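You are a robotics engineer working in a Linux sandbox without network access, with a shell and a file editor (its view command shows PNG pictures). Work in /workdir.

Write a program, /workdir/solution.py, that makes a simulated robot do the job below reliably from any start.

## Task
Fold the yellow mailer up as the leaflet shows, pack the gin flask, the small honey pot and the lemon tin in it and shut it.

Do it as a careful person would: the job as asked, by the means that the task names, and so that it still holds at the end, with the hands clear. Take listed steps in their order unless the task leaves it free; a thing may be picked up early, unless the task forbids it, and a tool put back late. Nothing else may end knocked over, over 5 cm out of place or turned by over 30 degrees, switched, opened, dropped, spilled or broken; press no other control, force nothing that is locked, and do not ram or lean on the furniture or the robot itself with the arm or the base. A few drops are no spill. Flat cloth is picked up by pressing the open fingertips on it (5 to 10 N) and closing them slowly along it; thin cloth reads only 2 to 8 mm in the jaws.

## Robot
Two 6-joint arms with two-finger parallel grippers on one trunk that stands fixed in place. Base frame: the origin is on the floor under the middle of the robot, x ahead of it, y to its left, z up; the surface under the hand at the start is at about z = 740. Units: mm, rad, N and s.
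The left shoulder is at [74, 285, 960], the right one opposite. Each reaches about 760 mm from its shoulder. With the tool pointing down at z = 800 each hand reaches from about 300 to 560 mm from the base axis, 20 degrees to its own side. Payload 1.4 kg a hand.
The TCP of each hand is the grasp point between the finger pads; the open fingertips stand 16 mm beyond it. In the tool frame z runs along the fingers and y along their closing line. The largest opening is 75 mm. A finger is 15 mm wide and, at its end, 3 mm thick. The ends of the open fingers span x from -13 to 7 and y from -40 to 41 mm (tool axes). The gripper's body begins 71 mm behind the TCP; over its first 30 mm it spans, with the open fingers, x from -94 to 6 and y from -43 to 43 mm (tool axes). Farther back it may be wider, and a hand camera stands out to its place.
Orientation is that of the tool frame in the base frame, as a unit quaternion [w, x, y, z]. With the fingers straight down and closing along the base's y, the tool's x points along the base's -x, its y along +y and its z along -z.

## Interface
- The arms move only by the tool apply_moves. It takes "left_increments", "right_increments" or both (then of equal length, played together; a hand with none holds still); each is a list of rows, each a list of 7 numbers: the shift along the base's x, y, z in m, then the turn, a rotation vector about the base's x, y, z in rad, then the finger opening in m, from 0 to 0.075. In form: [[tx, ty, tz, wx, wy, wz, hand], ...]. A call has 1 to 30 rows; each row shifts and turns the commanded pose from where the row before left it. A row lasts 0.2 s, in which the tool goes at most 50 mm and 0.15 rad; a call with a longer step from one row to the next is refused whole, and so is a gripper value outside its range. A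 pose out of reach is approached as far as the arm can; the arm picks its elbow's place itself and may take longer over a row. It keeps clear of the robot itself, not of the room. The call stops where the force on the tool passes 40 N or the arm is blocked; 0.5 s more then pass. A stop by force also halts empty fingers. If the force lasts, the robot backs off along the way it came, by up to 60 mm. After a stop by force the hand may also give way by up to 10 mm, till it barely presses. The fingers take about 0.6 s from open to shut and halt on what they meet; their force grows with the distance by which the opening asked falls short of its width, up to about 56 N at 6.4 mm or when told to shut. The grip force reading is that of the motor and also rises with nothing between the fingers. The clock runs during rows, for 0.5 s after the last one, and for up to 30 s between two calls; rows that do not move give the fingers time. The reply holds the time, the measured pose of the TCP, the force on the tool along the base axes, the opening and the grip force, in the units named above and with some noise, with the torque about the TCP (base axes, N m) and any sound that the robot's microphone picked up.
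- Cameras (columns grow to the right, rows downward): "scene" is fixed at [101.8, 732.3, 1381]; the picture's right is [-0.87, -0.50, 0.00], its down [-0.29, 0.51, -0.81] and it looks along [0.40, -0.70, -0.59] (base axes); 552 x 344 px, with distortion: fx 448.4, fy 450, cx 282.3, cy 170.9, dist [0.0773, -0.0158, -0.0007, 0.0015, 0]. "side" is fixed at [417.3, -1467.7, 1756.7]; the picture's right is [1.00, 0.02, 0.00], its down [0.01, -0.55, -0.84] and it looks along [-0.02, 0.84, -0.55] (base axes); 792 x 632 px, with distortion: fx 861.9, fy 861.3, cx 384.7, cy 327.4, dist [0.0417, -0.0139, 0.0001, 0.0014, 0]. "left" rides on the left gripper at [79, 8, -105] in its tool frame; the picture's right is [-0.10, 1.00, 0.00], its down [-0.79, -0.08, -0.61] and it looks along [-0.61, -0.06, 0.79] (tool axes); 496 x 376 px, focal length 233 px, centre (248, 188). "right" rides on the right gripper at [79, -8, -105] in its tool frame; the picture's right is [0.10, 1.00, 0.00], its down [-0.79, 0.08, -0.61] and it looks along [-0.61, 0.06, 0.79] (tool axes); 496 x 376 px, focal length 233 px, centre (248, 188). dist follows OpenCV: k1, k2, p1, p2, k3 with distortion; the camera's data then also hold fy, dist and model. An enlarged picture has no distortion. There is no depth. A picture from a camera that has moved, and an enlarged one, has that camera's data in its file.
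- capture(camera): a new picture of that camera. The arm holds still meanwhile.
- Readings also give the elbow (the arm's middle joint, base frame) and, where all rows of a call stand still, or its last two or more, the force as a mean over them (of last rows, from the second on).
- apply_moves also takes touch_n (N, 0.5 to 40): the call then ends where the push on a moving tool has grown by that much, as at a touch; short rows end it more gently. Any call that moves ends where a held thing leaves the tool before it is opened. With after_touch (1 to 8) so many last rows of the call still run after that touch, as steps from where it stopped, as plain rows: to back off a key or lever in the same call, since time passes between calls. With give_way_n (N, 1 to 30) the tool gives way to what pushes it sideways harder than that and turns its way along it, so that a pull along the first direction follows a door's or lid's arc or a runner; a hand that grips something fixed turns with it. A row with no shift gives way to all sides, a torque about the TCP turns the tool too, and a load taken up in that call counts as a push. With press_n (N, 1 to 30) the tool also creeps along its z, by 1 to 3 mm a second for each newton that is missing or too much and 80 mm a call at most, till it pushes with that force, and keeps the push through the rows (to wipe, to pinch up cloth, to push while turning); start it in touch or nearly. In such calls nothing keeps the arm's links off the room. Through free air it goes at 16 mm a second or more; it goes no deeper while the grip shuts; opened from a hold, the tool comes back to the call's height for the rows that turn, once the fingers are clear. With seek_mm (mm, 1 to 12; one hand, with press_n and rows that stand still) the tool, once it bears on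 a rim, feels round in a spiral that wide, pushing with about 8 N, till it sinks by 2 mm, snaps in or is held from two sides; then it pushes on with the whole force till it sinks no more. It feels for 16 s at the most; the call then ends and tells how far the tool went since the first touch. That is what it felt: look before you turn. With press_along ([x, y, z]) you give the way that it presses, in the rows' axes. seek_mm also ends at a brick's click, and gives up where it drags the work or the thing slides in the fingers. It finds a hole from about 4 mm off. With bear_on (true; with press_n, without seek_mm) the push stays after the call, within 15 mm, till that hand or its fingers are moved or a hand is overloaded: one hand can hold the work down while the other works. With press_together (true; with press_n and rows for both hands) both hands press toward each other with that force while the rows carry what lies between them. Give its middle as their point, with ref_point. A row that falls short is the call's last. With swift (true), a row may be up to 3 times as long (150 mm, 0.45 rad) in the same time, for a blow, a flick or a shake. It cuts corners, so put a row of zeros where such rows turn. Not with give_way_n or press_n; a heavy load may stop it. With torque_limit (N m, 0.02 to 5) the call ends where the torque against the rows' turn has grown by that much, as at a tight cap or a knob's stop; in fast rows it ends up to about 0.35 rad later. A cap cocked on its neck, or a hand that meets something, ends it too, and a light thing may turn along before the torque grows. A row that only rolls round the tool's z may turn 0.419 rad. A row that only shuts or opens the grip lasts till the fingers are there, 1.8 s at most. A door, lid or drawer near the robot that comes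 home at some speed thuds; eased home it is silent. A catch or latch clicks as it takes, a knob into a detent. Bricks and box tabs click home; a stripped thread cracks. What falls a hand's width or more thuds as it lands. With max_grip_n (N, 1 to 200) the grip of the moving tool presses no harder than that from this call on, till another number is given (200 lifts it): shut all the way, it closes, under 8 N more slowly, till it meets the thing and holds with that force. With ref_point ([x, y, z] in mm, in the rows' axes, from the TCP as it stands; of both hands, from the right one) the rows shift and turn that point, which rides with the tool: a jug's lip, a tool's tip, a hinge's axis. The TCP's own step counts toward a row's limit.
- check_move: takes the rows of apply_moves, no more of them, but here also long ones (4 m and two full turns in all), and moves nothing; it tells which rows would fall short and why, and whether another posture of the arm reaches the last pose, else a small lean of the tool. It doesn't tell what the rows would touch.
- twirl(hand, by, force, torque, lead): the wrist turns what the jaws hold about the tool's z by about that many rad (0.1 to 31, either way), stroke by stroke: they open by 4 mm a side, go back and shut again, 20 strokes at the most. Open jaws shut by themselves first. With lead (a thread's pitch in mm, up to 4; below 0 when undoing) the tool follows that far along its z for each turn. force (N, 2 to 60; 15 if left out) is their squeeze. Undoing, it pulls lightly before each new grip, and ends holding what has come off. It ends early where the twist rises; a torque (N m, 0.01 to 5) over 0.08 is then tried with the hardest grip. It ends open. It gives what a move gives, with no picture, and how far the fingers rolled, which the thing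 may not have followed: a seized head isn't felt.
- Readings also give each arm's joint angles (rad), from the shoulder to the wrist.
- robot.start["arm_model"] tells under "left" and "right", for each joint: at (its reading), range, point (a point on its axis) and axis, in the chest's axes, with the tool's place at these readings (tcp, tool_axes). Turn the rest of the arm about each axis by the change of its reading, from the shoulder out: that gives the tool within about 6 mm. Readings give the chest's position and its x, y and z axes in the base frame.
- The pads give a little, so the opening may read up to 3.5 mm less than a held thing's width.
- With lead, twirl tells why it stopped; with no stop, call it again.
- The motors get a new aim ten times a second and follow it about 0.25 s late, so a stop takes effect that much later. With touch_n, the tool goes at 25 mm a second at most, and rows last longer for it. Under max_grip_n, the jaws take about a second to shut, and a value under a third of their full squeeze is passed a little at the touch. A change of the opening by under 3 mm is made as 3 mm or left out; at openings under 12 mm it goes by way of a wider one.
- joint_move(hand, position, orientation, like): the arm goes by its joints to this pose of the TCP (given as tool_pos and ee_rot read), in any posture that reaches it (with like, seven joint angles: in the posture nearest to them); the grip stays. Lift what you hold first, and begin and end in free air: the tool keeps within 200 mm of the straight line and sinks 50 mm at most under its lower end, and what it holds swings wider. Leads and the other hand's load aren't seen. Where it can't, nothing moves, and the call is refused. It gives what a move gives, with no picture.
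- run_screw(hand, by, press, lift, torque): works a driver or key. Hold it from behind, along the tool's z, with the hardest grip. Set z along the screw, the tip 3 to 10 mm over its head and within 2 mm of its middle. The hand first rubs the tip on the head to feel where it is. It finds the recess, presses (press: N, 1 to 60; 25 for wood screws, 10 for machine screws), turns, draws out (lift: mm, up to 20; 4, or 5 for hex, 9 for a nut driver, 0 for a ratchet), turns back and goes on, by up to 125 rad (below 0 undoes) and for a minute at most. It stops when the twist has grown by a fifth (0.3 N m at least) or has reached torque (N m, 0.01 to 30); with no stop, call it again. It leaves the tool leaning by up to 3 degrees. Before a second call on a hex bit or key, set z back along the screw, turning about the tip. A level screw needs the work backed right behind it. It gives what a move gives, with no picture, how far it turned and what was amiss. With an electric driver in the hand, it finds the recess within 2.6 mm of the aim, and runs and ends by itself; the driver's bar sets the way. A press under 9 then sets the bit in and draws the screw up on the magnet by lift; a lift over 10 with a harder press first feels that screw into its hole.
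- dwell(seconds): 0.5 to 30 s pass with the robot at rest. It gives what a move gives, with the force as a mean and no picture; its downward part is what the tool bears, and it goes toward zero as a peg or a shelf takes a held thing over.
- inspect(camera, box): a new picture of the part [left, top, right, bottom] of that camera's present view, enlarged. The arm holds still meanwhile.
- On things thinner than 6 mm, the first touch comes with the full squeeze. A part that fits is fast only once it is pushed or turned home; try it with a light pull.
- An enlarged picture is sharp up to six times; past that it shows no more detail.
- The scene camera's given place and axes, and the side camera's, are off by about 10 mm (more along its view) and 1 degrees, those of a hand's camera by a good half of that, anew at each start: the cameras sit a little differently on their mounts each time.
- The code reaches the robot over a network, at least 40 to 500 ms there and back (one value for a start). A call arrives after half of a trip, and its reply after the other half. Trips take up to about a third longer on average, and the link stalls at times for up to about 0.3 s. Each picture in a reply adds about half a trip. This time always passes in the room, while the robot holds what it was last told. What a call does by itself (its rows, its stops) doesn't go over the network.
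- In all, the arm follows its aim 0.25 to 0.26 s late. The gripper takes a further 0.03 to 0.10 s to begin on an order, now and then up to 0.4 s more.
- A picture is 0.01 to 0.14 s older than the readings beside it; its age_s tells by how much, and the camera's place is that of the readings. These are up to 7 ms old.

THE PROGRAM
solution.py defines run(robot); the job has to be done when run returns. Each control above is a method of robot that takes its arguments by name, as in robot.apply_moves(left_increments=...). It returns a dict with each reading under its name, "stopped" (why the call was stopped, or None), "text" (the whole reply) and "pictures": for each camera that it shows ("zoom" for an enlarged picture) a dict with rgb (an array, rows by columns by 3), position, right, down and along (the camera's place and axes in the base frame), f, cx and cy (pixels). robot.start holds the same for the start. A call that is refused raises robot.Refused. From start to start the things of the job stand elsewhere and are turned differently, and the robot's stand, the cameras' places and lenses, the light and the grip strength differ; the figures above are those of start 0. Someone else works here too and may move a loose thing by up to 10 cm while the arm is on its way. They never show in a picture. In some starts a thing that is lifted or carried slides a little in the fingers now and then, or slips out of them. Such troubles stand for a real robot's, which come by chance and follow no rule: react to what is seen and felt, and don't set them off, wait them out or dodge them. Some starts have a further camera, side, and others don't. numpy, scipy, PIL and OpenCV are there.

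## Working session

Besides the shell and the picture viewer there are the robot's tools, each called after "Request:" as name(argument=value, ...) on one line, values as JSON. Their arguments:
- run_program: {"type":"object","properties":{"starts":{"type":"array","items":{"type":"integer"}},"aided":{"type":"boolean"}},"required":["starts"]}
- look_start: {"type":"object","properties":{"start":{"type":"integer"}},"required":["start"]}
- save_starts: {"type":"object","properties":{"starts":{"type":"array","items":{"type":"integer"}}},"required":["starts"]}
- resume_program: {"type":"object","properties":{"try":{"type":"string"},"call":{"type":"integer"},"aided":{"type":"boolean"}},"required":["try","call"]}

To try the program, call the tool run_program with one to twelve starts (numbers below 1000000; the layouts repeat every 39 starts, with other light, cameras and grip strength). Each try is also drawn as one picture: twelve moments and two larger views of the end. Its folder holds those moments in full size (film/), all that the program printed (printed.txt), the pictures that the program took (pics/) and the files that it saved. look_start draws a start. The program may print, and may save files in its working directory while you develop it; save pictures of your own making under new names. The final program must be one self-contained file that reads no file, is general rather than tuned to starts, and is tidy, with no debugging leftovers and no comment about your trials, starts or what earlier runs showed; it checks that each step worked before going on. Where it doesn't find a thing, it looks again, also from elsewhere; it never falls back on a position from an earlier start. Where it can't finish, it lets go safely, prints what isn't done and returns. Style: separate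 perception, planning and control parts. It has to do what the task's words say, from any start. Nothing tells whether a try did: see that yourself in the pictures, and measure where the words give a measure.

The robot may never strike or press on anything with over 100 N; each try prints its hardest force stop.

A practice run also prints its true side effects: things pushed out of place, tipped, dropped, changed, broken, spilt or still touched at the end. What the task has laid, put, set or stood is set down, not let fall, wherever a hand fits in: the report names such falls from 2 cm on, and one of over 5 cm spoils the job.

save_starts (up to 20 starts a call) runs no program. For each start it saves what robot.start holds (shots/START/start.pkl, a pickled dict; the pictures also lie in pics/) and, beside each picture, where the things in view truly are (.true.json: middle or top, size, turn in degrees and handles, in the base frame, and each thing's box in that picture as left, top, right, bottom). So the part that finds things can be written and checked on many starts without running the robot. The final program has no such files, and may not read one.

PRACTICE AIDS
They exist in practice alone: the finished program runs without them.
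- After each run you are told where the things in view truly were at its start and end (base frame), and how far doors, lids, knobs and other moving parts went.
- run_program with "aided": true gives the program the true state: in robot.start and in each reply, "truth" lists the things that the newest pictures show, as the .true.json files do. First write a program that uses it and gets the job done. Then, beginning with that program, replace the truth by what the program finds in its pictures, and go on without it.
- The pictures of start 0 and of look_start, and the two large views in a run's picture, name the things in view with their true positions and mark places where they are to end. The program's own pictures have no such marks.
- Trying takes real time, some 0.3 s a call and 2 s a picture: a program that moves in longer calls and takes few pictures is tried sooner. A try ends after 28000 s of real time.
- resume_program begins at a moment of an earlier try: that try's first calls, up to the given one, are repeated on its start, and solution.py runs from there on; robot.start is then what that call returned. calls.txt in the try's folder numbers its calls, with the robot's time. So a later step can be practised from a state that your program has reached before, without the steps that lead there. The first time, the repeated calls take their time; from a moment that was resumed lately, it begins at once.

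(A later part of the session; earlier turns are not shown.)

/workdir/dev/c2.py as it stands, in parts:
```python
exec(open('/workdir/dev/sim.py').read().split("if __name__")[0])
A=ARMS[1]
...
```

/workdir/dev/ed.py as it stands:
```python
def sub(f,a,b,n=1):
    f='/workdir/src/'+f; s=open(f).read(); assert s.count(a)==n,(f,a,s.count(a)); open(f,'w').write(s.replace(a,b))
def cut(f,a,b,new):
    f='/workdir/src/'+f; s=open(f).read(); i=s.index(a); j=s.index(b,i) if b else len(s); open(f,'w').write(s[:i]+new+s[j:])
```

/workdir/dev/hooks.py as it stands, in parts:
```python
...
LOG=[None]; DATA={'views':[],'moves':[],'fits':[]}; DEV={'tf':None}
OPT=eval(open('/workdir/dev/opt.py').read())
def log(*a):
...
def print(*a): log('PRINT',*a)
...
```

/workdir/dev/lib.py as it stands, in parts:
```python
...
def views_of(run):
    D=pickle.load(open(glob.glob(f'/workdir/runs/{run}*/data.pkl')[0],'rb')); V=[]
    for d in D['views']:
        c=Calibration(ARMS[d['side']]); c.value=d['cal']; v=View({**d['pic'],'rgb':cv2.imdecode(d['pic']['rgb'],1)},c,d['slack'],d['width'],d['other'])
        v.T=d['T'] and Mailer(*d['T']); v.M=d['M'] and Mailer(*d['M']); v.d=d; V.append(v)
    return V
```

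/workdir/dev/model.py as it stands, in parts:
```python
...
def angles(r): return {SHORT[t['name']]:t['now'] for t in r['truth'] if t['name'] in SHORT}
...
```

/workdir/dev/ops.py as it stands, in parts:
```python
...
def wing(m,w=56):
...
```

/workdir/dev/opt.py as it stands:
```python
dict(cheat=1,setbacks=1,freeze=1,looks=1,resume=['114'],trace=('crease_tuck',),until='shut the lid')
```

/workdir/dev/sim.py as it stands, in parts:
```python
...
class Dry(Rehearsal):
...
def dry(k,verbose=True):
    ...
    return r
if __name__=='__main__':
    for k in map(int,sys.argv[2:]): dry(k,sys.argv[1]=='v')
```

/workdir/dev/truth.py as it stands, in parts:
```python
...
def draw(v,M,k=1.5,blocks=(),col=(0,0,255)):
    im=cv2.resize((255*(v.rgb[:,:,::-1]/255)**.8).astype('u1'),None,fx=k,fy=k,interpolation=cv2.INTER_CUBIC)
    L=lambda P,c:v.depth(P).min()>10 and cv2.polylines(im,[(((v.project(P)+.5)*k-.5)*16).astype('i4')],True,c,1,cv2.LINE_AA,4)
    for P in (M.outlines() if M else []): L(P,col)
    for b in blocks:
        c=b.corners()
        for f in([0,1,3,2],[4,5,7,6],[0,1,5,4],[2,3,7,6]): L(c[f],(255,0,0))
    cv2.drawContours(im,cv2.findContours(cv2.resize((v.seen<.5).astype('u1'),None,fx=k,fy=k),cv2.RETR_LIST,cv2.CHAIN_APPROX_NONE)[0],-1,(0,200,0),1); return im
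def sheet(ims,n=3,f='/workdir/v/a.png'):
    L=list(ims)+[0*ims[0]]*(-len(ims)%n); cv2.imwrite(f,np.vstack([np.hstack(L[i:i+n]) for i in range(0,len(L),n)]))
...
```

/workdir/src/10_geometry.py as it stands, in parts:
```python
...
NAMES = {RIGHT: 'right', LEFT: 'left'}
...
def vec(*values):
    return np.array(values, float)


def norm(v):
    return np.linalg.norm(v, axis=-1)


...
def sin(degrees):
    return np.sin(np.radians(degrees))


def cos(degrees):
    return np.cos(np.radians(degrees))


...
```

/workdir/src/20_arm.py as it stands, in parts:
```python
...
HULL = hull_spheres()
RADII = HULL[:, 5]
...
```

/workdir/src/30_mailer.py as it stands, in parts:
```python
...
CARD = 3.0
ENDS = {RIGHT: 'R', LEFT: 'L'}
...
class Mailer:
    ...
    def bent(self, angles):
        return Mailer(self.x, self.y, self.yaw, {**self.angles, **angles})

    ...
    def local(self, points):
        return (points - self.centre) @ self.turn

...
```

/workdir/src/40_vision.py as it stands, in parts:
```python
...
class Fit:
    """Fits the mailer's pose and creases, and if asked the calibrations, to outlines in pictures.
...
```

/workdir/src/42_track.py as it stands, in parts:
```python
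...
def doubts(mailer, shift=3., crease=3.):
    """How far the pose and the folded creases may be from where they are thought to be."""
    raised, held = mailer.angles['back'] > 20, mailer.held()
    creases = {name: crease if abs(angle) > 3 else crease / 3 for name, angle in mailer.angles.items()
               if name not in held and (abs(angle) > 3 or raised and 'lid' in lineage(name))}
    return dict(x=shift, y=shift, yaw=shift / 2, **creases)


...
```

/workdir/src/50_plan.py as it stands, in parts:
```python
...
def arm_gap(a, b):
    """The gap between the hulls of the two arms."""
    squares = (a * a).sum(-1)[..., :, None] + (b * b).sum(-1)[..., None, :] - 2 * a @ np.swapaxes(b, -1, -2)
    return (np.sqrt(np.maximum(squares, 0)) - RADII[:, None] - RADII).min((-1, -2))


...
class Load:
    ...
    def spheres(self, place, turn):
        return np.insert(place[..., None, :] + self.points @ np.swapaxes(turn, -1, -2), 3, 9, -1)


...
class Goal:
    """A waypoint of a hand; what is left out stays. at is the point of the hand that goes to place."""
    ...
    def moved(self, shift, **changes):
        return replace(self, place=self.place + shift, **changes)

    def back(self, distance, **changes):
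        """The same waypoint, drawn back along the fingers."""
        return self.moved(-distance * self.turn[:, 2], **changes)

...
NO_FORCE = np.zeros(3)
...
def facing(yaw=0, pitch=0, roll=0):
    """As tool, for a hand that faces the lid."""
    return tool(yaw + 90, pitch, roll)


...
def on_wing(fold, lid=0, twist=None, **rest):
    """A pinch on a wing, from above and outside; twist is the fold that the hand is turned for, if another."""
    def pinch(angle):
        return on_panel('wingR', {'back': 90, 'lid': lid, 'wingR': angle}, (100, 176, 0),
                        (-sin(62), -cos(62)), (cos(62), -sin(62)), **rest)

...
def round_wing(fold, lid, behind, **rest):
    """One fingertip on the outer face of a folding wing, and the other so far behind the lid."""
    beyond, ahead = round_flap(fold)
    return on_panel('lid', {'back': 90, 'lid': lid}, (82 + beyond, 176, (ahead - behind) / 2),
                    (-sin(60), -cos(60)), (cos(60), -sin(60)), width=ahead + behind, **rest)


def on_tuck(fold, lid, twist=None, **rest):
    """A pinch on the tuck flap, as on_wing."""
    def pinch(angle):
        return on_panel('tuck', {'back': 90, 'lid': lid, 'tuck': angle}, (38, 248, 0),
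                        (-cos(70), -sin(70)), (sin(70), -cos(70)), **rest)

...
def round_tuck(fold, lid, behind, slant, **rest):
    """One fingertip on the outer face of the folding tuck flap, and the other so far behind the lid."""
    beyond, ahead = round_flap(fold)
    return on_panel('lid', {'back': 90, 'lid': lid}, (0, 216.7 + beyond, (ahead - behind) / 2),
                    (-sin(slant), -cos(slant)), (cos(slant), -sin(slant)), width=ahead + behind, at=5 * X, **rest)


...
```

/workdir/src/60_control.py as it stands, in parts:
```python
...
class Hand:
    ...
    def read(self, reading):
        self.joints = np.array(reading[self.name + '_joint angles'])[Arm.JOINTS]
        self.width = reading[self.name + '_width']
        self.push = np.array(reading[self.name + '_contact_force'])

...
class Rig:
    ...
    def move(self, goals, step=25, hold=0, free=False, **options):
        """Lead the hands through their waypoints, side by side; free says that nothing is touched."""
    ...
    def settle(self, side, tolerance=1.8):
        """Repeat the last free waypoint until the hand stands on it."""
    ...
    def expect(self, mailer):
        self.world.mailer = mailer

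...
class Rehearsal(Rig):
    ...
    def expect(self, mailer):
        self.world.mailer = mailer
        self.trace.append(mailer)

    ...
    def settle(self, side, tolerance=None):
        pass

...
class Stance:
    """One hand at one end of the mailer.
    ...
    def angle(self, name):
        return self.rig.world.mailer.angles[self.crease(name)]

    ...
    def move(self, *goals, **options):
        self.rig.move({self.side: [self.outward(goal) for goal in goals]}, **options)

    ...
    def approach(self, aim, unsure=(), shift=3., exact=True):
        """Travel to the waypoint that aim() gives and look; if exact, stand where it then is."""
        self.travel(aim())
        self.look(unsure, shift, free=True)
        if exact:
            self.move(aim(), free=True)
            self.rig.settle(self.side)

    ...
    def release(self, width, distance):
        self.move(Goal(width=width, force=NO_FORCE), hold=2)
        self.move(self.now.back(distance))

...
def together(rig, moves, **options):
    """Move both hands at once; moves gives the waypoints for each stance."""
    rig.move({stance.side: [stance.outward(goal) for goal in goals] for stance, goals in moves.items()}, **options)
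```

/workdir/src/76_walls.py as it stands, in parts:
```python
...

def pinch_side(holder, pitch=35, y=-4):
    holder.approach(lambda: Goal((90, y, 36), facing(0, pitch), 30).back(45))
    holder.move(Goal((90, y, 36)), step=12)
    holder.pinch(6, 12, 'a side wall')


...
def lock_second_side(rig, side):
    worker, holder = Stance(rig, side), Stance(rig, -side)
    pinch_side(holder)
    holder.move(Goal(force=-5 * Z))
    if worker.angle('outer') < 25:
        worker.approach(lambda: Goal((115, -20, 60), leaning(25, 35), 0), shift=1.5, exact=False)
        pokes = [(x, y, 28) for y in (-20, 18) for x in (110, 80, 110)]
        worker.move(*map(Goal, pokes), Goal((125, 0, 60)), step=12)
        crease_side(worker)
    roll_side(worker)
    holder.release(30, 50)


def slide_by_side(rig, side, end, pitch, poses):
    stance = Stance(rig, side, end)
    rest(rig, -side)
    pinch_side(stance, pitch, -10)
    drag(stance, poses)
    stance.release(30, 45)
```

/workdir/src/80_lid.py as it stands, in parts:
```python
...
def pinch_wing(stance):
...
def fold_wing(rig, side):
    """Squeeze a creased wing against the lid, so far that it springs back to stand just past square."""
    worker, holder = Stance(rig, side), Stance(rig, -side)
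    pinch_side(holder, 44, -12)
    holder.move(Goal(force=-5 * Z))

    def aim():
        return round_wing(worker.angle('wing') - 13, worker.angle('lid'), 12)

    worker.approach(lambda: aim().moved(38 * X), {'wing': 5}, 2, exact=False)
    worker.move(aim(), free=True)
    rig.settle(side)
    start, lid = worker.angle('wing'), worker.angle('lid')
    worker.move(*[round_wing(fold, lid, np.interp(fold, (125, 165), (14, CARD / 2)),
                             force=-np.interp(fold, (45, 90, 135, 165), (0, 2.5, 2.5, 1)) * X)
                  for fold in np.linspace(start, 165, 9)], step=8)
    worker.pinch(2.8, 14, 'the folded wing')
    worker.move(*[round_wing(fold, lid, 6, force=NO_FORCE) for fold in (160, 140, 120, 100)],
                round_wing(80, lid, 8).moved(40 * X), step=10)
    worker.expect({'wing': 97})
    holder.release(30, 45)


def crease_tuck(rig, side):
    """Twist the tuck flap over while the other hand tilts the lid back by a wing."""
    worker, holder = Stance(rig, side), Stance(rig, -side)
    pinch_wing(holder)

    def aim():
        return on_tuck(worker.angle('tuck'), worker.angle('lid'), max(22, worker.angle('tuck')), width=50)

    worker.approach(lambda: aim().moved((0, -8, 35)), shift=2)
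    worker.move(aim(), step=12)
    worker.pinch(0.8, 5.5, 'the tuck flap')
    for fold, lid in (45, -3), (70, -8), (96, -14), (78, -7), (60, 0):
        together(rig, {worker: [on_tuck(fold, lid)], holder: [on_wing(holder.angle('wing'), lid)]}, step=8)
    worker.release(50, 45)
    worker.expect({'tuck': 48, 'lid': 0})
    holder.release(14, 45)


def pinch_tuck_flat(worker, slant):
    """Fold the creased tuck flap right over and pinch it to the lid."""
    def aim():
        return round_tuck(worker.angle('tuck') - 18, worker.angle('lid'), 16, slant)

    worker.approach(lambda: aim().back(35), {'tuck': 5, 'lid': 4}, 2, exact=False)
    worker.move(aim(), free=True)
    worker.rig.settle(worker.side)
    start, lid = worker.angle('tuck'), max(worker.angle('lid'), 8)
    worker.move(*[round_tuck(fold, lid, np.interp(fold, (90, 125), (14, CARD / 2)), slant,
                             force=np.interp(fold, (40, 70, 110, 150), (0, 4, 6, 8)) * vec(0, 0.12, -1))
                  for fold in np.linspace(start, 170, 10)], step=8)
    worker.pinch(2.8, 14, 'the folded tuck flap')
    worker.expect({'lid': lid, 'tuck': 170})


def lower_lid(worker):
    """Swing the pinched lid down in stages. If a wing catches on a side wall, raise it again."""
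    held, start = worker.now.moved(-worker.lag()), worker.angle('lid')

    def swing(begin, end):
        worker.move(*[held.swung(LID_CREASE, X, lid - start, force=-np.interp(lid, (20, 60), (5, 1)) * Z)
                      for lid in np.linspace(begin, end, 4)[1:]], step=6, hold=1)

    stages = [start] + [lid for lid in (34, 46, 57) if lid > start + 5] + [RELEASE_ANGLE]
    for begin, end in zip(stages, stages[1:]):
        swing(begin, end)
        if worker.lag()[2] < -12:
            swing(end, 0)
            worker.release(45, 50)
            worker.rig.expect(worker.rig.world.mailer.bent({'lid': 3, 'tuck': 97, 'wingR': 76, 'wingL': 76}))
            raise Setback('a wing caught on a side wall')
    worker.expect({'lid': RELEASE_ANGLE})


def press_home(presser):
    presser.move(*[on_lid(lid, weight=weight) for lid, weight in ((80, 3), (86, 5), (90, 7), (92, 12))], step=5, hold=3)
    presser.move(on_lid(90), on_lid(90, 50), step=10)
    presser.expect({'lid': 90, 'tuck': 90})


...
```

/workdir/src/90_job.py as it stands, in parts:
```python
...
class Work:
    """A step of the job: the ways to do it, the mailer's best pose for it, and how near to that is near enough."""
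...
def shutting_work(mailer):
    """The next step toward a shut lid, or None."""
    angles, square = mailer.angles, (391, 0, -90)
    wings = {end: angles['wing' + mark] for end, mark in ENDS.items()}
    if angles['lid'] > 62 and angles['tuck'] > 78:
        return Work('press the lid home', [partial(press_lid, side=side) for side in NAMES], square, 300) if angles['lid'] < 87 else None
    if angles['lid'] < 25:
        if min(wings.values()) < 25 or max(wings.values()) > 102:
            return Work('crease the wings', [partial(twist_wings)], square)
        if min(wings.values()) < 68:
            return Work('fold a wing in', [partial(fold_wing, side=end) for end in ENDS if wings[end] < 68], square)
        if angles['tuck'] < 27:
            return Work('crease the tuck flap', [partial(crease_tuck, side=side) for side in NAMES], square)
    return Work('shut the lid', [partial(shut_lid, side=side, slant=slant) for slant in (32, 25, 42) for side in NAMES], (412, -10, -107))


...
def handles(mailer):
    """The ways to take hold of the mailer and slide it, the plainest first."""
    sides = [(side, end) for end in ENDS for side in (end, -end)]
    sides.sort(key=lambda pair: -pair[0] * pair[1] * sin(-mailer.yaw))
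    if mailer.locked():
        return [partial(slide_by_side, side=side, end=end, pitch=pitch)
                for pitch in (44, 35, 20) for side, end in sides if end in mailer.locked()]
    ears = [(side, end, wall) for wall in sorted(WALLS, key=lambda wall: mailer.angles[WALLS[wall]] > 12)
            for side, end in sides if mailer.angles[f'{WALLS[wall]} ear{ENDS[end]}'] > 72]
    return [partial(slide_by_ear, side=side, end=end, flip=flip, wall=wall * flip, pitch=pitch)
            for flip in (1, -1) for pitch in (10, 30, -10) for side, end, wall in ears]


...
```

```bash
cd /workdir && python3 - <<'E'
exec(open('/workdir/dev/ed.py').read())
cut('80_lid.py',"def crease_tuck(","def lower_lid(",'''def pinch_tuck_flat(worker, slant):
    """Fold the creased tuck flap right over and pinch it to the lid."""
    def aim():
        return round_tuck(min(90, worker.angle('tuck')) - 18, worker.angle('lid'), 16, slant)

    worker.approach(lambda: aim().back(35), {'tuck': 5, 'lid': 4}, 2, exact=False)
    worker.move(aim(), free=True)
    worker.rig.settle(worker.side)
    start, lid = worker.angle('tuck'), worker.angle('lid')
    worker.move(*[round_tuck(fold, lid, np.interp(fold, (90, 125), (14, CARD / 2)), slant,
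                             force=np.interp(fold - start, (0, 30, 70), (0, 3.5, 6)) * vec(0, 0.12, -1))
                  for fold in np.linspace(start, 170, 10)], step=8)
    worker.pinch(2.8, 14, 'the folded tuck flap')
    worker.expect({'tuck': 170})


def open_tuck(worker, slant):
    """Let the pinched tuck flap spring back."""
    lid = worker.angle('lid')
    worker.move(*[round_tuck(fold, lid, 8, slant, force=NO_FORCE) for fold in (160, 140, 120, 100)], step=10)
    worker.move(round_tuck(80, lid, 12, slant).back(35))
    worker.expect({'tuck': 97})


def fold_tuck(rig, side, slant):
    """Twist the tuck flap over and squeeze it flat, while the other hand steadies the lid by a wing."""
    worker, holder = Stance(rig, side), Stance(rig, -side)
    pinch_wing(holder)

    def aim():
        return on_tuck(worker.angle('tuck'), worker.angle('lid'), max(22, worker.angle('tuck')), width=50)

    if worker.angle('tuck') < 38:
        worker.approach(lambda: aim().moved((0, -8, 35)), shift=2)
        worker.move(aim(), step=12)
        worker.pinch(0.8, 5.5, 'the tuck flap')
        keys = (45, -3), (70, -8), (96, -14), (78, -7), (60, 0)
        together(rig, {worker: [on_tuck(*key) for key in keys], holder: [on_wing(holder.angle('wing'), lid) for _, lid in keys]}, step=8)
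        worker.release(50, 45)
        worker.expect({'tuck': 44, 'lid': 0})
    pinch_tuck_flat(worker, slant)
    open_tuck(worker, slant)
    holder.release(26, 45)


''')
sub('80_lid.py',"def lower_lid(worker):","def lower_lid(worker, slant):")
sub('80_lid.py',"    lower_lid(worker)\n","    lower_lid(worker, slant)\n")
sub('80_lid.py',"""            worker.release(45, 50)
            worker.rig.expect(worker.rig.world.mailer.bent({'lid': 3, 'tuck': 97, 'wingR': 76, 'wingL': 76}))
""","""            worker.rig.expect(worker.rig.world.mailer.bent({'lid': 0, 'wingR': 70, 'wingL': 70}))
            open_tuck(worker, slant)
""")
cut('90_job.py',"        if min(wings.values()) < 25","    return Work('shut the lid'","""        if min(wings.values()) < 25:
            return Work('crease the wings', [partial(twist_wings)], square)
        if angles['tuck'] < 75:
            return Work('fold the tuck flap in', [partial(fold_tuck, side=side, slant=slant) for slant in (35, 45) for side in NAMES], square)
        if min(wings.values()) < 75:
            return Work('fold a wing in', [partial(fold_wing, side=end) for end in ENDS if wings[end] < 75], square)
""")
sub('50_plan.py',"""(82 + beyond, 176, (ahead - behind) / 2),
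                    (-sin(60), -cos(60)), (cos(60), -sin(60))""","""(82 + beyond, 172, (ahead - behind) / 2),
                    (-sin(66), -cos(66)), (cos(66), -sin(66))""")
sub('50_plan.py',"""    \"\"\"The gap between the hulls of the two arms.\"\"\"
""","""    \"\"\"The gap between the hulls of the two arms, less what the robot keeps free round the wrists.\"\"\"
    radii = RADII + 14 * (HULL[:, 0] > 0)
""")
sub('50_plan.py',"- RADII[:, None] - RADII).min","- radii[:, None] - radii).min")
open('dev/opt.py','w').write("dict(cheat=1,setbacks=1,freeze=1,looks=0,resume=['110'],trace=('fold_wing','fold_tuck','pinch_tuck_flat','shut_lid','lower_lid','press_home'),until='x')")
E
./build.sh; python3 dev/sim.py v 12 | cut -c1-170;  python3 dev/sim.py q 3 7 20 23 33 35 38 | cut -c1-220
```

```text
12 rows 5730 cpu 16 n 25 slides 6 parks 1 [ 412.  -10. -107.] 
   crease_ear s=1 e=1 f=1 w=1 p=0 0.1s
   park s=1 n=tin g=(np.float64(15.0), 10) t=[ 380. -400.] y=15.0 0.4s
   slide_by_ear s=1 e=1 f=1 w=1 p=10 p=[410.   0. -90.] 0.1s
   crease_ear s=1 e=1 f=1 w=-1 p=0 0.1s
   crease_ear s=-1 e=-1 f=1 w=-1 p=0 0.1s
   crease_ear s=-1 e=-1 f=1 w=1 p=0 0.1s
   crease_flap s=1 p=0 0.0s
   crease_flap s=-1 p=0 0.0s
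   crease_front_wall s=-1 s=[(-20, 46), (-14, 94)] 0.1s
   lock_first_side s=1 s=[(45, 43), (52, 90)] s=25 0.2s
   slide_by_side s=1 e=1 p=44 p=[450. -75. -80.] 8.4s
   lock_second_side s=-1 2.8s
   slide_by_side s=1 e=1 p=44 p=[395.   0. -45.] 0.1s
   pack_flask s=-1 g=(0, 10) 0.1s
   make_room s=-1 p=10 0.0s
   slide_by_side s=-1 e=-1 p=44 p=[ 395.    0. -120.] 0.2s
   pack_round s=1 n=pot g=(np.float64(15.0), 16) 0.1s
   pack_round s=1 n=tin g=(np.float64(15.0), 19) 0.1s
   slide_by_side s=1 e=1 p=44 p=[391.   0. -90.] 0.1s
   twist_wings  0.1s
   fold_tuck s=1 s=35 0.1s
   fold_wing s=1 0.1s
   fold_wing s=-1 0.1s
   slide_by_side s=1 e=1 p=44 p=[ 412.  -10. -107.] 0.1s
   shut_lid s=1 s=32 0.1s
3 rows 5904 cpu 13 n 25 slides 7 parks 0 [ 412.  -10. -107.] 
7 rows 6281 cpu 20 n 28 slides 8 parks 2 [412. -10. 253.] 
20 rows 5824 cpu 19 n 25 slides 6 parks 1 [ 412.  -10. -107.] 
23 rows 6382 cpu 18 n 28 slides 8 parks 2 [ 412.  -35. -107.] 
33 rows 6095 cpu 12 n 26 slides 7 parks 1 [412. -10. 253.] 
35 rows 30 cpu 2 n 1 slides 0 parks 0 [ 234. -167.  -88.] FAIL crease the first ear no way was found to crease the first ear[('plan', 2544), ('plan_work', 2516), ('require', 1610)]
38 rows 5831 cpu 14 n 25 slides 6 parks 1 [ 412.  -10. -107.] 
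```

```bash
cd /workdir && cat > dev/c3.py <<'E'
exec(open('/workdir/dev/sim.py').read().split("if __name__")[0])
G={}
def arm_gap(a,b):
    squares = (a * a).sum(-1)[..., :, None] + (b * b).sum(-1)[..., None, :] - 2 * a @ np.swapaxes(b, -1, -2)
    return (np.sqrt(np.maximum(squares, 0)) - RADII[:, None] - RADII).min((-1, -2))
_p=Dry.play
def play(s,plans,*a):
    _p(s,plans,*a)
    name='<'.join(f.name for f in traceback.extract_stack()[::-1] if f.name in globals() and f.name not in('play','together','dry','<module>'))
    h=s.hands; a,b=h[1].spheres(h[1].q,75),h[-1].spheres(h[-1].q,75); d=norm(a[:,None]-b)-RADII[:,None]-RADII
    for key,m in (('w',(HULL[:,0]>0)[:,None]|(HULL[:,0]>0)),('h',(HULL[:,0]==0)[:,None]&(HULL[:,0]==0))):
        e=np.where(m,d,999); i,j=np.unravel_index(e.argmin(),d.shape)
        if e.min()<G.get((name,key),(32,))[0]: G[name,key]=(e.min().round(),HULL[i].astype(int),HULL[j].astype(int))
Dry.play=play
dry(12,False)
for k,v in G.items(): print(k,*v)
E
python3 dev/c3.py; grep -h "other arm" runs/106_*/log.txt | cut -c1-260
```

```text
12 rows 5557 cpu 4 n 24 slides 5 parks 1 [ 412.  -10. -107.] 
('crease_ear', 'h') 15.0 [  0   1 -45   8 -61  13] [  0  -1 -85  -6 -71  12]
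('crease_side<lock_first_side', 'h') 25.0 [  0   1  -8   3 -26  11] [  0  -1 -45  -8 -61  13]
('crease_side<lock_second_side', 'h') 20.0 [  0   1 -45   8 -61  13] [  0  -1 -12  -5 -51  15]
('crease_side<lock_second_side', 'w') 25.0 [  1   0  70   0 -76  34] [  1   0  70   0 -76  34]
('roll_side<lock_second_side', 'w') 15.0 [  1   0  70   0 -76  34] [  1   0  70   0 -76  34]
('squeeze_side<roll_side<lock_second_side', 'w') 15.0 [  1   0  70   0 -76  34] [  1   0  70   0 -76  34]
('pinch_tuck_flat<fold_tuck', 'h') 28.0 [  0   1 -85   6 -71  12] [  0  -1 -85  -6 -71  12]
('shut_lid', 'h') 8.0 [  0  -1 -45  -8 -61  13] [  0  -1 -45  -8 -61  13]
341 STOP None ['left hand out of reach, approached as far as the arm can: row 1 (row 1: the arm would meet the other arm; short by 5.0 mm and 0.035 rad)'] squeeze_side:2138<roll_side:2129<lock_second_side:2176
443 STOP None ['right hand out of reach, approached as far as the arm can: row 21 (row 21: the arm would meet the other arm; short by 11.0 mm and 0.017 rad)'] stow:2197<pack_round:2237
444 STOP None ['left hand out of reach, approached as far as the arm can: row 1 (row 1: the arm would meet the other arm; short by 5.0 mm and 0.017 rad)'] stow:2197<pack_round:2237
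445 STOP None ['right hand out of reach, approached as far as the arm can: row 1 (row 1: the arm would meet the other arm; short by 14.0 mm and 0.017 rad)'] stow:2197<pack_round:2237
446 STOP None ['right hand out of reach, approached as far as the arm can: row 1 (row 1: the arm would meet the other arm; short by 16.0 mm and 0.017 rad)'] stow:2197<pack_round:2237
```

```bash
cd /workdir && for p in "22, 10" "44, -12" "50, -20"; do sed -i "s/^    pinch_side(holder.*)\$/    pinch_side(holder, $p)/" src/76_walls.py; echo $p; python3 dev/c3.py | grep -E "second|rows" | cut -c1-120; done
```

```text
22, 10
12 rows 5541 cpu 4 n 24 slides 5 parks 1 [ 412.  -10. -107.] 
('crease_side<lock_second_side', 'h') 17.0 [  0   1  -5  10 -74  12] [  0  -1 -12  -5 -51  15]
44, -12
12 rows 5569 cpu 4 n 24 slides 5 parks 1 [ 412.  -10. -107.] 
('crease_side<lock_second_side', 'h') 17.0 [  0   1 -45   8 -61  13] [  0  -1 -12  -5 -51  15]
('roll_side<lock_second_side', 'w') 25.0 [  1   0  70   0 -76  34] [  1   0  70   0 -76  34]
('squeeze_side<roll_side<lock_second_side', 'w') 25.0 [  1   0  70   0 -76  34] [  1   0  70   0 -76  34]
50, -20
12 rows 5579 cpu 4 n 24 slides 5 parks 1 [ 412.  -10. -107.] 
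('crease_side<lock_second_side', 'h') 21.0 [  0   1 -45   8 -61  13] [  0  -1 -12  -5 -51  15]
```

```bash
cd /workdir && python3 - <<'E'
exec(open('/workdir/dev/ed.py').read())
sub('76_walls.py',"pinch_side(holder, 50, -20)","pinch_side(holder)")
sub('76_walls.py',"def pinch_side(holder, pitch=35, y=-4):","def pinch_side(holder, pitch=46):")
sub('76_walls.py',"Goal((90, y, 36), facing(0, pitch), 30).back(45))\n    holder.move(Goal((90, y, 36)), step=12)","Goal((90, -12, 36), facing(0, pitch), 30).back(45))\n    holder.move(Goal((90, -12, 36)), step=12)")
sub('76_walls.py',"pinch_side(stance, pitch, -10)","pinch_side(stance, pitch)")
sub('80_lid.py',"pinch_side(holder, 44, -12)","pinch_side(holder)")
sub('50_plan.py',"RADII + 14 *","RADII + 11 *")
sub('90_job.py',"for pitch in (44, 35, 20)","for pitch in (46, 35, 20)")
E
./build.sh; python3 dev/sim.py q 12 3 | cut -c1-220
```

```text
12 rows 5884 cpu 5 n 26 slides 7 parks 1 [ 412.  -10. -107.] 
3 rows 6255 cpu 6 n 27 slides 9 parks 0 [ 412.  -10. -107.] 
```

Request:
resume_program(try="110_start29", call=520, aided=true)

```text
start 29: the program ran to its end; ended at 1387 s after 107 calls; force stops 0; side effects: kit box lid is still touched; kit box flap is still touched; kit lemon does not stay where it was left; kit honey does not stay where it was left; kit box does not stay where it was left; kit gin does not stay where it was left; picture: runs/116_start29/film.png
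truly, at the start (base frame, mm): yellow mailer middle [401.0, -20.0, 741.0], turned -76.0 degrees; gin flask middle [346.0, 313.0, 751.0], turned -55.0 degrees; yellow mailer inside top [405.0, -19.0, 743.0], turned -76.0 degrees; small honey pot middle [472.0, -344.0, 756.0], turned 55.0 degrees; lemon tin middle [394.0, -281.0, 749.0], turned 110.0 degrees; yellow mailer left front ear middle [295.0, 71.0, 741.0], turned to -0.0 degrees (shut 90.0, open 0.0); yellow mailer left outer wall middle [372.0, 99.0, 741.0], turned to -0.0 degrees (shut 90.0, open 0.0); yellow mailer left wall top middle [364.0, 130.0, 741.0], turned to 0.0 degrees (shut 90.0, open 0.0); yellow mailer left inner wall middle [357.0, 161.0, 741.0], turned to 0.0 degrees (shut 90.0, open 0.0); yellow mailer right front ear middle [349.0, -150.0, 741.0], turned to -0.0 degrees (shut 90.0, open 0.0); yellow mailer front wall middle [321.0, -40.0, 741.0], turned to 0.0 degrees (shut 90.0, open 0.0); yellow mailer left back ear middle [453.0, 110.0, 741.0], turned to 0.0 degrees (shut 90.0, open 0.0); yellow mailer right inner wall middle [445.0, -201.0, 741.0], turned to 0.0 degrees (shut 90.0, open 0.0); yellow mailer right wall top middle [438.0, -170.0, 741.0], turned to 0.0 degrees (shut 90.0, open 0.0); yellow mailer right outer wall middle [430.0, -139.0, 741.0], turned to -0.0 degrees (shut 90.0, open 0.0); yellow mailer back wall middle [482.0, 0.0, 741.0], turned to -0.0 degrees (shut 90.0, open 0.0)
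truly, at the end (base frame, mm): yellow mailer middle [447.0, -26.0, 746.0], turned -109.0 degrees; gin flask middle [476.0, -12.0, 757.0], turned 161.0 degrees; yellow mailer inside top [450.0, -27.0, 747.0], turned -109.0 degrees; small honey pot middle [431.0, 15.0, 767.0], turned 22.0 degrees; lemon tin middle [411.0, -54.0, 759.0], turned 86.0 degrees; yellow mailer tuck flap middle [436.0, -22.0, 874.0], turned to 98.8 degrees (shut 90.0, open 0.0); yellow mailer lid middle [479.0, -37.0, 845.0], turned to 35.4 degrees (shut 90.0, open 0.0); yellow mailer right lid wing middle [435.0, -107.0, 835.0], turned to 93.4 degrees (shut 90.0, open 0.0); yellow mailer left lid wing middle [487.0, 43.0, 835.0], turned to 100.9 degrees (shut 90.0, open 0.0); yellow mailer right wall top middle [422.0, -113.0, 804.0], turned to 80.6 degrees (shut 90.0, open 0.0); yellow mailer left wall top middle [481.0, 58.0, 804.0], turned to 80.7 degrees (shut 90.0, open 0.0); yellow mailer front wall middle [398.0, -9.0, 779.0], turned to 89.7 degrees (shut 90.0, open 0.0); yellow mailer back wall middle [500.0, -45.0, 770.0], turned to 88.9 degrees (shut 90.0, open 0.0); yellow mailer right inner wall middle [421.0, -108.0, 777.0], turned to 98.6 degrees (shut 90.0, open 0.0); yellow mailer right outer wall middle [418.0, -115.0, 775.0], turned to 89.6 degrees (shut 90.0, open 0.0); yellow mailer left outer wall middle [479.0, 62.0, 775.0], turned to 89.6 degrees (shut 90.0, open 0.0)
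truly, parts that move: yellow mailer left front ear turns from 90 (shut) to 0 (open) degrees: -0 at the start, -0 to 90 on the way, 89.5 at the end; yellow mailer left outer wall turns from 90 (shut) to 0 (open) degrees: -0 at the start, -0 to 90.4 on the way, 89.6 at the end; yellow mailer left wall top turns from 90 (shut) to 0 (open) degrees: 0 at the start, 0 to 80.8 on the way, 80.7 at the end; yellow mailer left inner wall turns from 90 (shut) to 0 (open) degrees: 0 at the start, 0 to 99.9 on the way, 98.6 at the end; yellow mailer right front ear turns from 90 (shut) to 0 (open) degrees: -0 at the start, -0 to 89.9 on the way, 89.5 at the end; yellow mailer front wall turns from 90 (shut) to 0 (open) degrees: 0 at the start, 0 to 89.7 on the way, 89.7 at the end; yellow mailer left back ear turns from 90 (shut) to 0 (open) degrees: 0 at the start, 0 to 89.5 on the way, 89.5 at the end; yellow mailer right inner wall turns from 90 (shut) to 0 (open) degrees: 0 at the start, 0 to 100.5 on the way, 98.6 at the end
```

```bash
cd /workdir && cat runs/116_start29/log.txt | cut -c1-130
```

```text
RESUME /workdir/runs/110_start29/s520.pkl 0.0020
520 DO fold_tuck s=1 s=35 0.1s
  . 530 fold_tuc r 39,54,194 lag -1,-0,-0 w49.9 box 0,3,-1 front=90 back=90 feR=90 beR=90 oR=90 tR=79 iR=100 wR=40 feL=90 beL=90 o
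  . 531 fold_tuc r 39,52,192 lag -1,2,2 w2.2 box 1,10,2 tuck=20 wL=39
  . 532 fold_tuc r 38,29,178 lag 0,-2,1 w1.9 l -92,44,122 lag -3,-2,-0 w1.9 box -1,5,0 tuck=60 wL=42
  . 533 fold_tuc r 37,28,178 lag 1,-1,1 w49.9  tuck=44
  . 534 fold_tuc r 54,-9,197 lag -0,-1,2 w49.9 
  . 542 pinch_tu r -3,51,138 lag -1,-1,-0 w11.8 box 1,3,1 tuck=162
  . 543 pinch_tu r -3,52,137 lag -1,-2,0 w5.3  tuck=172
  . 546 fold_tuc l -92,41,121 lag -2,-0,1 w25.9  tuck=95
  . 547 fold_tuc l -122,14,141 lag -2,0,2 w25.9 
 551 v4 STOCK q0.88 [399.  -1. -90.] err[ 0.  -3.1 -0.1]  | lid=0 tuck=95 wR=40 wL=41 flask[-22.  24.  12.]y0 pot[-36. -26.  18.] 
551 DO fold_wing s=1 0.1s
  . 560 fold_win l -85,-11,38 lag -5,-1,-2 w8.6 box 4,4,-0
  . 567 fold_win r 56,47,120 lag -2,-0,-2 w12.8 box -0,3,-0 tuck=92 wR=157
  . 568 fold_win r 56,49,120 lag -2,-1,-2 w4.8  wR=172
  . 569 fold_win r 129,40,118 lag 1,1,0 w40.3  wR=94
  . 570 fold_win l -91,-11,39 lag -4,-3,-3 w29.6 
  . 571 fold_win l -92,-46,67 lag -2,-0,0 w29.6 
 576 v8 STOCK q0.92 [400.  -1. -90.] err[-0.4 -2.7 -0.2] wL=46/41 | lid=0 tuck=88 wR=94 wL=41 flask[-22.  24.  12.]y0 pot[-36. -26
576 DO fold_wing s=-1 0.1s
  . 585 fold_win r 87,-12,35 lag 3,0,1 w8.6 box -2,5,-0 tuck=88
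  . 591 fold_win l -55,49,122 lag 1,-1,-4 w13.0 box 0,2,-0 tuck=85 wL=157
  . 592 fold_win l -56,51,121 lag 2,-3,-3 w5.8  tuck=83 wL=172
  . 593 fold_win l -131,41,120 lag 1,1,-2 w41.8  wL=101
  . 594 fold_win r 90,-14,35 lag 1,-1,1 w29.6 
  . 595 fold_win r 92,-48,69 lag -1,0,-2 w29.6 
 600 v12 STOCK q0.93 [400.  -0. -90.] err[-0.1 -3.9 -0. ]  | lid=1 tuck=82 wR=93 wL=101 flask[-22.  23.  12.]y0 pot[-36. -26.  18.
600 DO slide_by_side s=1 e=1 p=46 p=[ 412.  -10. -107.] 0.1s
 620 v17 STOCK q0.90 [ 409.  -19. -109.] err[ 0.9 -2.8  0. ] wL=118/101 | lid=1 tuck=82 wR=93 wL=101 flask[-22.  24.  12.]y0 pot[-
620 DO shut_lid s=1 s=32 0.1s
625 STOP in row 11 (right hand): the held thing left the tool; the commanded [] pinch_tuck_flat:2317<shut_lid:2381
  . 626 pinch_tu r -4,30,149 lag -0,18,-12 w12.5 l -138,-115,218 lag -0,0,1 w74.7 box -3,15,0 lid=21 tuck=116 tR=81 iR=99
  . 626 pinch_tu r -4,30,149 lag -0,18,-12 w12.5 
  . 627 pinch_tu r -8,34,149 lag 4,14,-12 w0.0 box -5,28,-1 lid=35 tuck=99
PRINT Setback while trying to shut the lid: the fingers missed the folded tuck flap.
   at ['shut_lid:2381', 'pinch_tuck_flat:2320', 'pinch:1758', 'require:1610'] front=90 back=89 lid=35 tuck=99 feR=90 beR=90 oR=90 
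END calls 627 cpu 4 clock 1386.6
```

```bash
cd /workdir && cat > dev/c1.py <<'E'
exec(open('/workdir/dev/lib.py').read())
V=views_of('116_start29'); v=V[-1]; print(v.d['who'],len(V))
f=Fit(v.M,{**doubts(v.M,2),'tuck':5,'lid':4},[v]); print(f.quality,f.expected,v.T.local(f.mailer.centre),f.mailer.yaw-v.T.yaw,{n:(round(f.mailer.angles[n]),round(v.T.angles[n])) for n in ('lid','tuck','wingR','wingL')})
sheet([draw(V[-1],V[-1].T,1.4),draw(V[-2],V[-2].T,1.4)],2)
E
python3 dev/c1.py; tail -5 runs/116_start29/calls.txt | cut -c1-260; cat src/42_track.py
```

```text
pinch_tuck_flat:2313<shut_lid:2381 19
0.9086294416243654 197 [ 2.1 -1.4  0. ] 0.6371027369973348 {'lid': (3, 1), 'tuck': (80, 82), 'wingR': (93, 93), 'wingL': (101, 101)}
623 1379.2 s apply_moves
624 1380.0 s apply_moves
625 1383.5 s apply_moves
626 1385.0 s apply_moves
627 1386.6 s apply_moves

# ======================================================================================
# Perception: following the mailer as it is folded
# ======================================================================================

def doubts(mailer, shift=3., crease=3.):
    """How far the pose and the folded creases may be from where they are thought to be."""
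    raised, held = mailer.angles['back'] > 20, mailer.held()
    creases = {name: crease if abs(angle) > 3 else crease / 3 for name, angle in mailer.angles.items()
               if name not in held and (abs(angle) > 3 or raised and 'lid' in lineage(name))}
    return dict(x=shift, y=shift, yaw=shift / 2, **creases)


def explained(mailer, options, views):
    """For each set of crease angles, how much yellow (mm2) it explains, less the rest that it would cover."""
    moved = np.array([any(name in lineage(panel) for name in options[0]) for panel in PANELS])
    shapes = [list(itertools.compress(mailer.bent(option).outlines(), moved)) for option in options]
    still = list(itertools.compress(mailer.outlines(), ~moved))
    total = np.zeros(len(options))
    for view in views:
        evidence = view.evidence * (1 - view.silhouette(still)) * (view.depth(mailer.centre) / view.focal) ** 2
        total += [evidence[view.silhouette(shape) > 0].sum() for shape in shapes]
    return total


def rethink(mailer, views):
    """Refold, crease by crease, whatever the views clearly show to stand otherwise."""
    def best(options):
        changes = np.array([max(abs(angle - mailer.angles[name]) for name, angle in option.items()) for option in options])
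        return mailer.bent(options[np.argmax(explained(mailer, options, views) - np.minimum(15 * changes, 150) - 2 * changes)])

    for name in CREASES:
        if name.startswith('outer'):
            chain = [name, 'top' + name[-1], 'inner' + name[-1]]
            shapes = [[mailer.angles[link] for link in chain], (0, 0, 0), (0, 16, 0), (45, 45, 0), (50, 55, 57), (90, 81, 99)]
            mailer = best([dict(zip(chain, shape)) for shape in shapes])
        if name not in mailer.held():
            most = 110 if 'ear' in name or 'wing' in name or name == 'tuck' else 95
            mailer = best([{name: angle} for angle in (mailer.angles[name], *range(0, most + 1, 9))])
    return mailer.bent(mailer.held())


def reconstruct(mailer, views):
    """The mailer's pose and all its creases, from views of the whole of it; gives the fit."""
    fit = Fit(mailer, doubts(mailer, 7, 7), views, wobble=2)
    if fit.quality < 0.55:
        moved, _ = search_mailer(mailer, views, (130, 130, 45))
        fit = max(fit, Fit(moved, doubts(moved, 7, 7), views, wobble=2), key=lambda each: each.found)
    for _ in range(2):
        refolded = rethink(fit.mailer, views)
        if refolded.angles == fit.mailer.angles:
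            break
        fit = Fit(refolded, doubts(refolded, 4, 5), views, wobble=2)
    return fit
```

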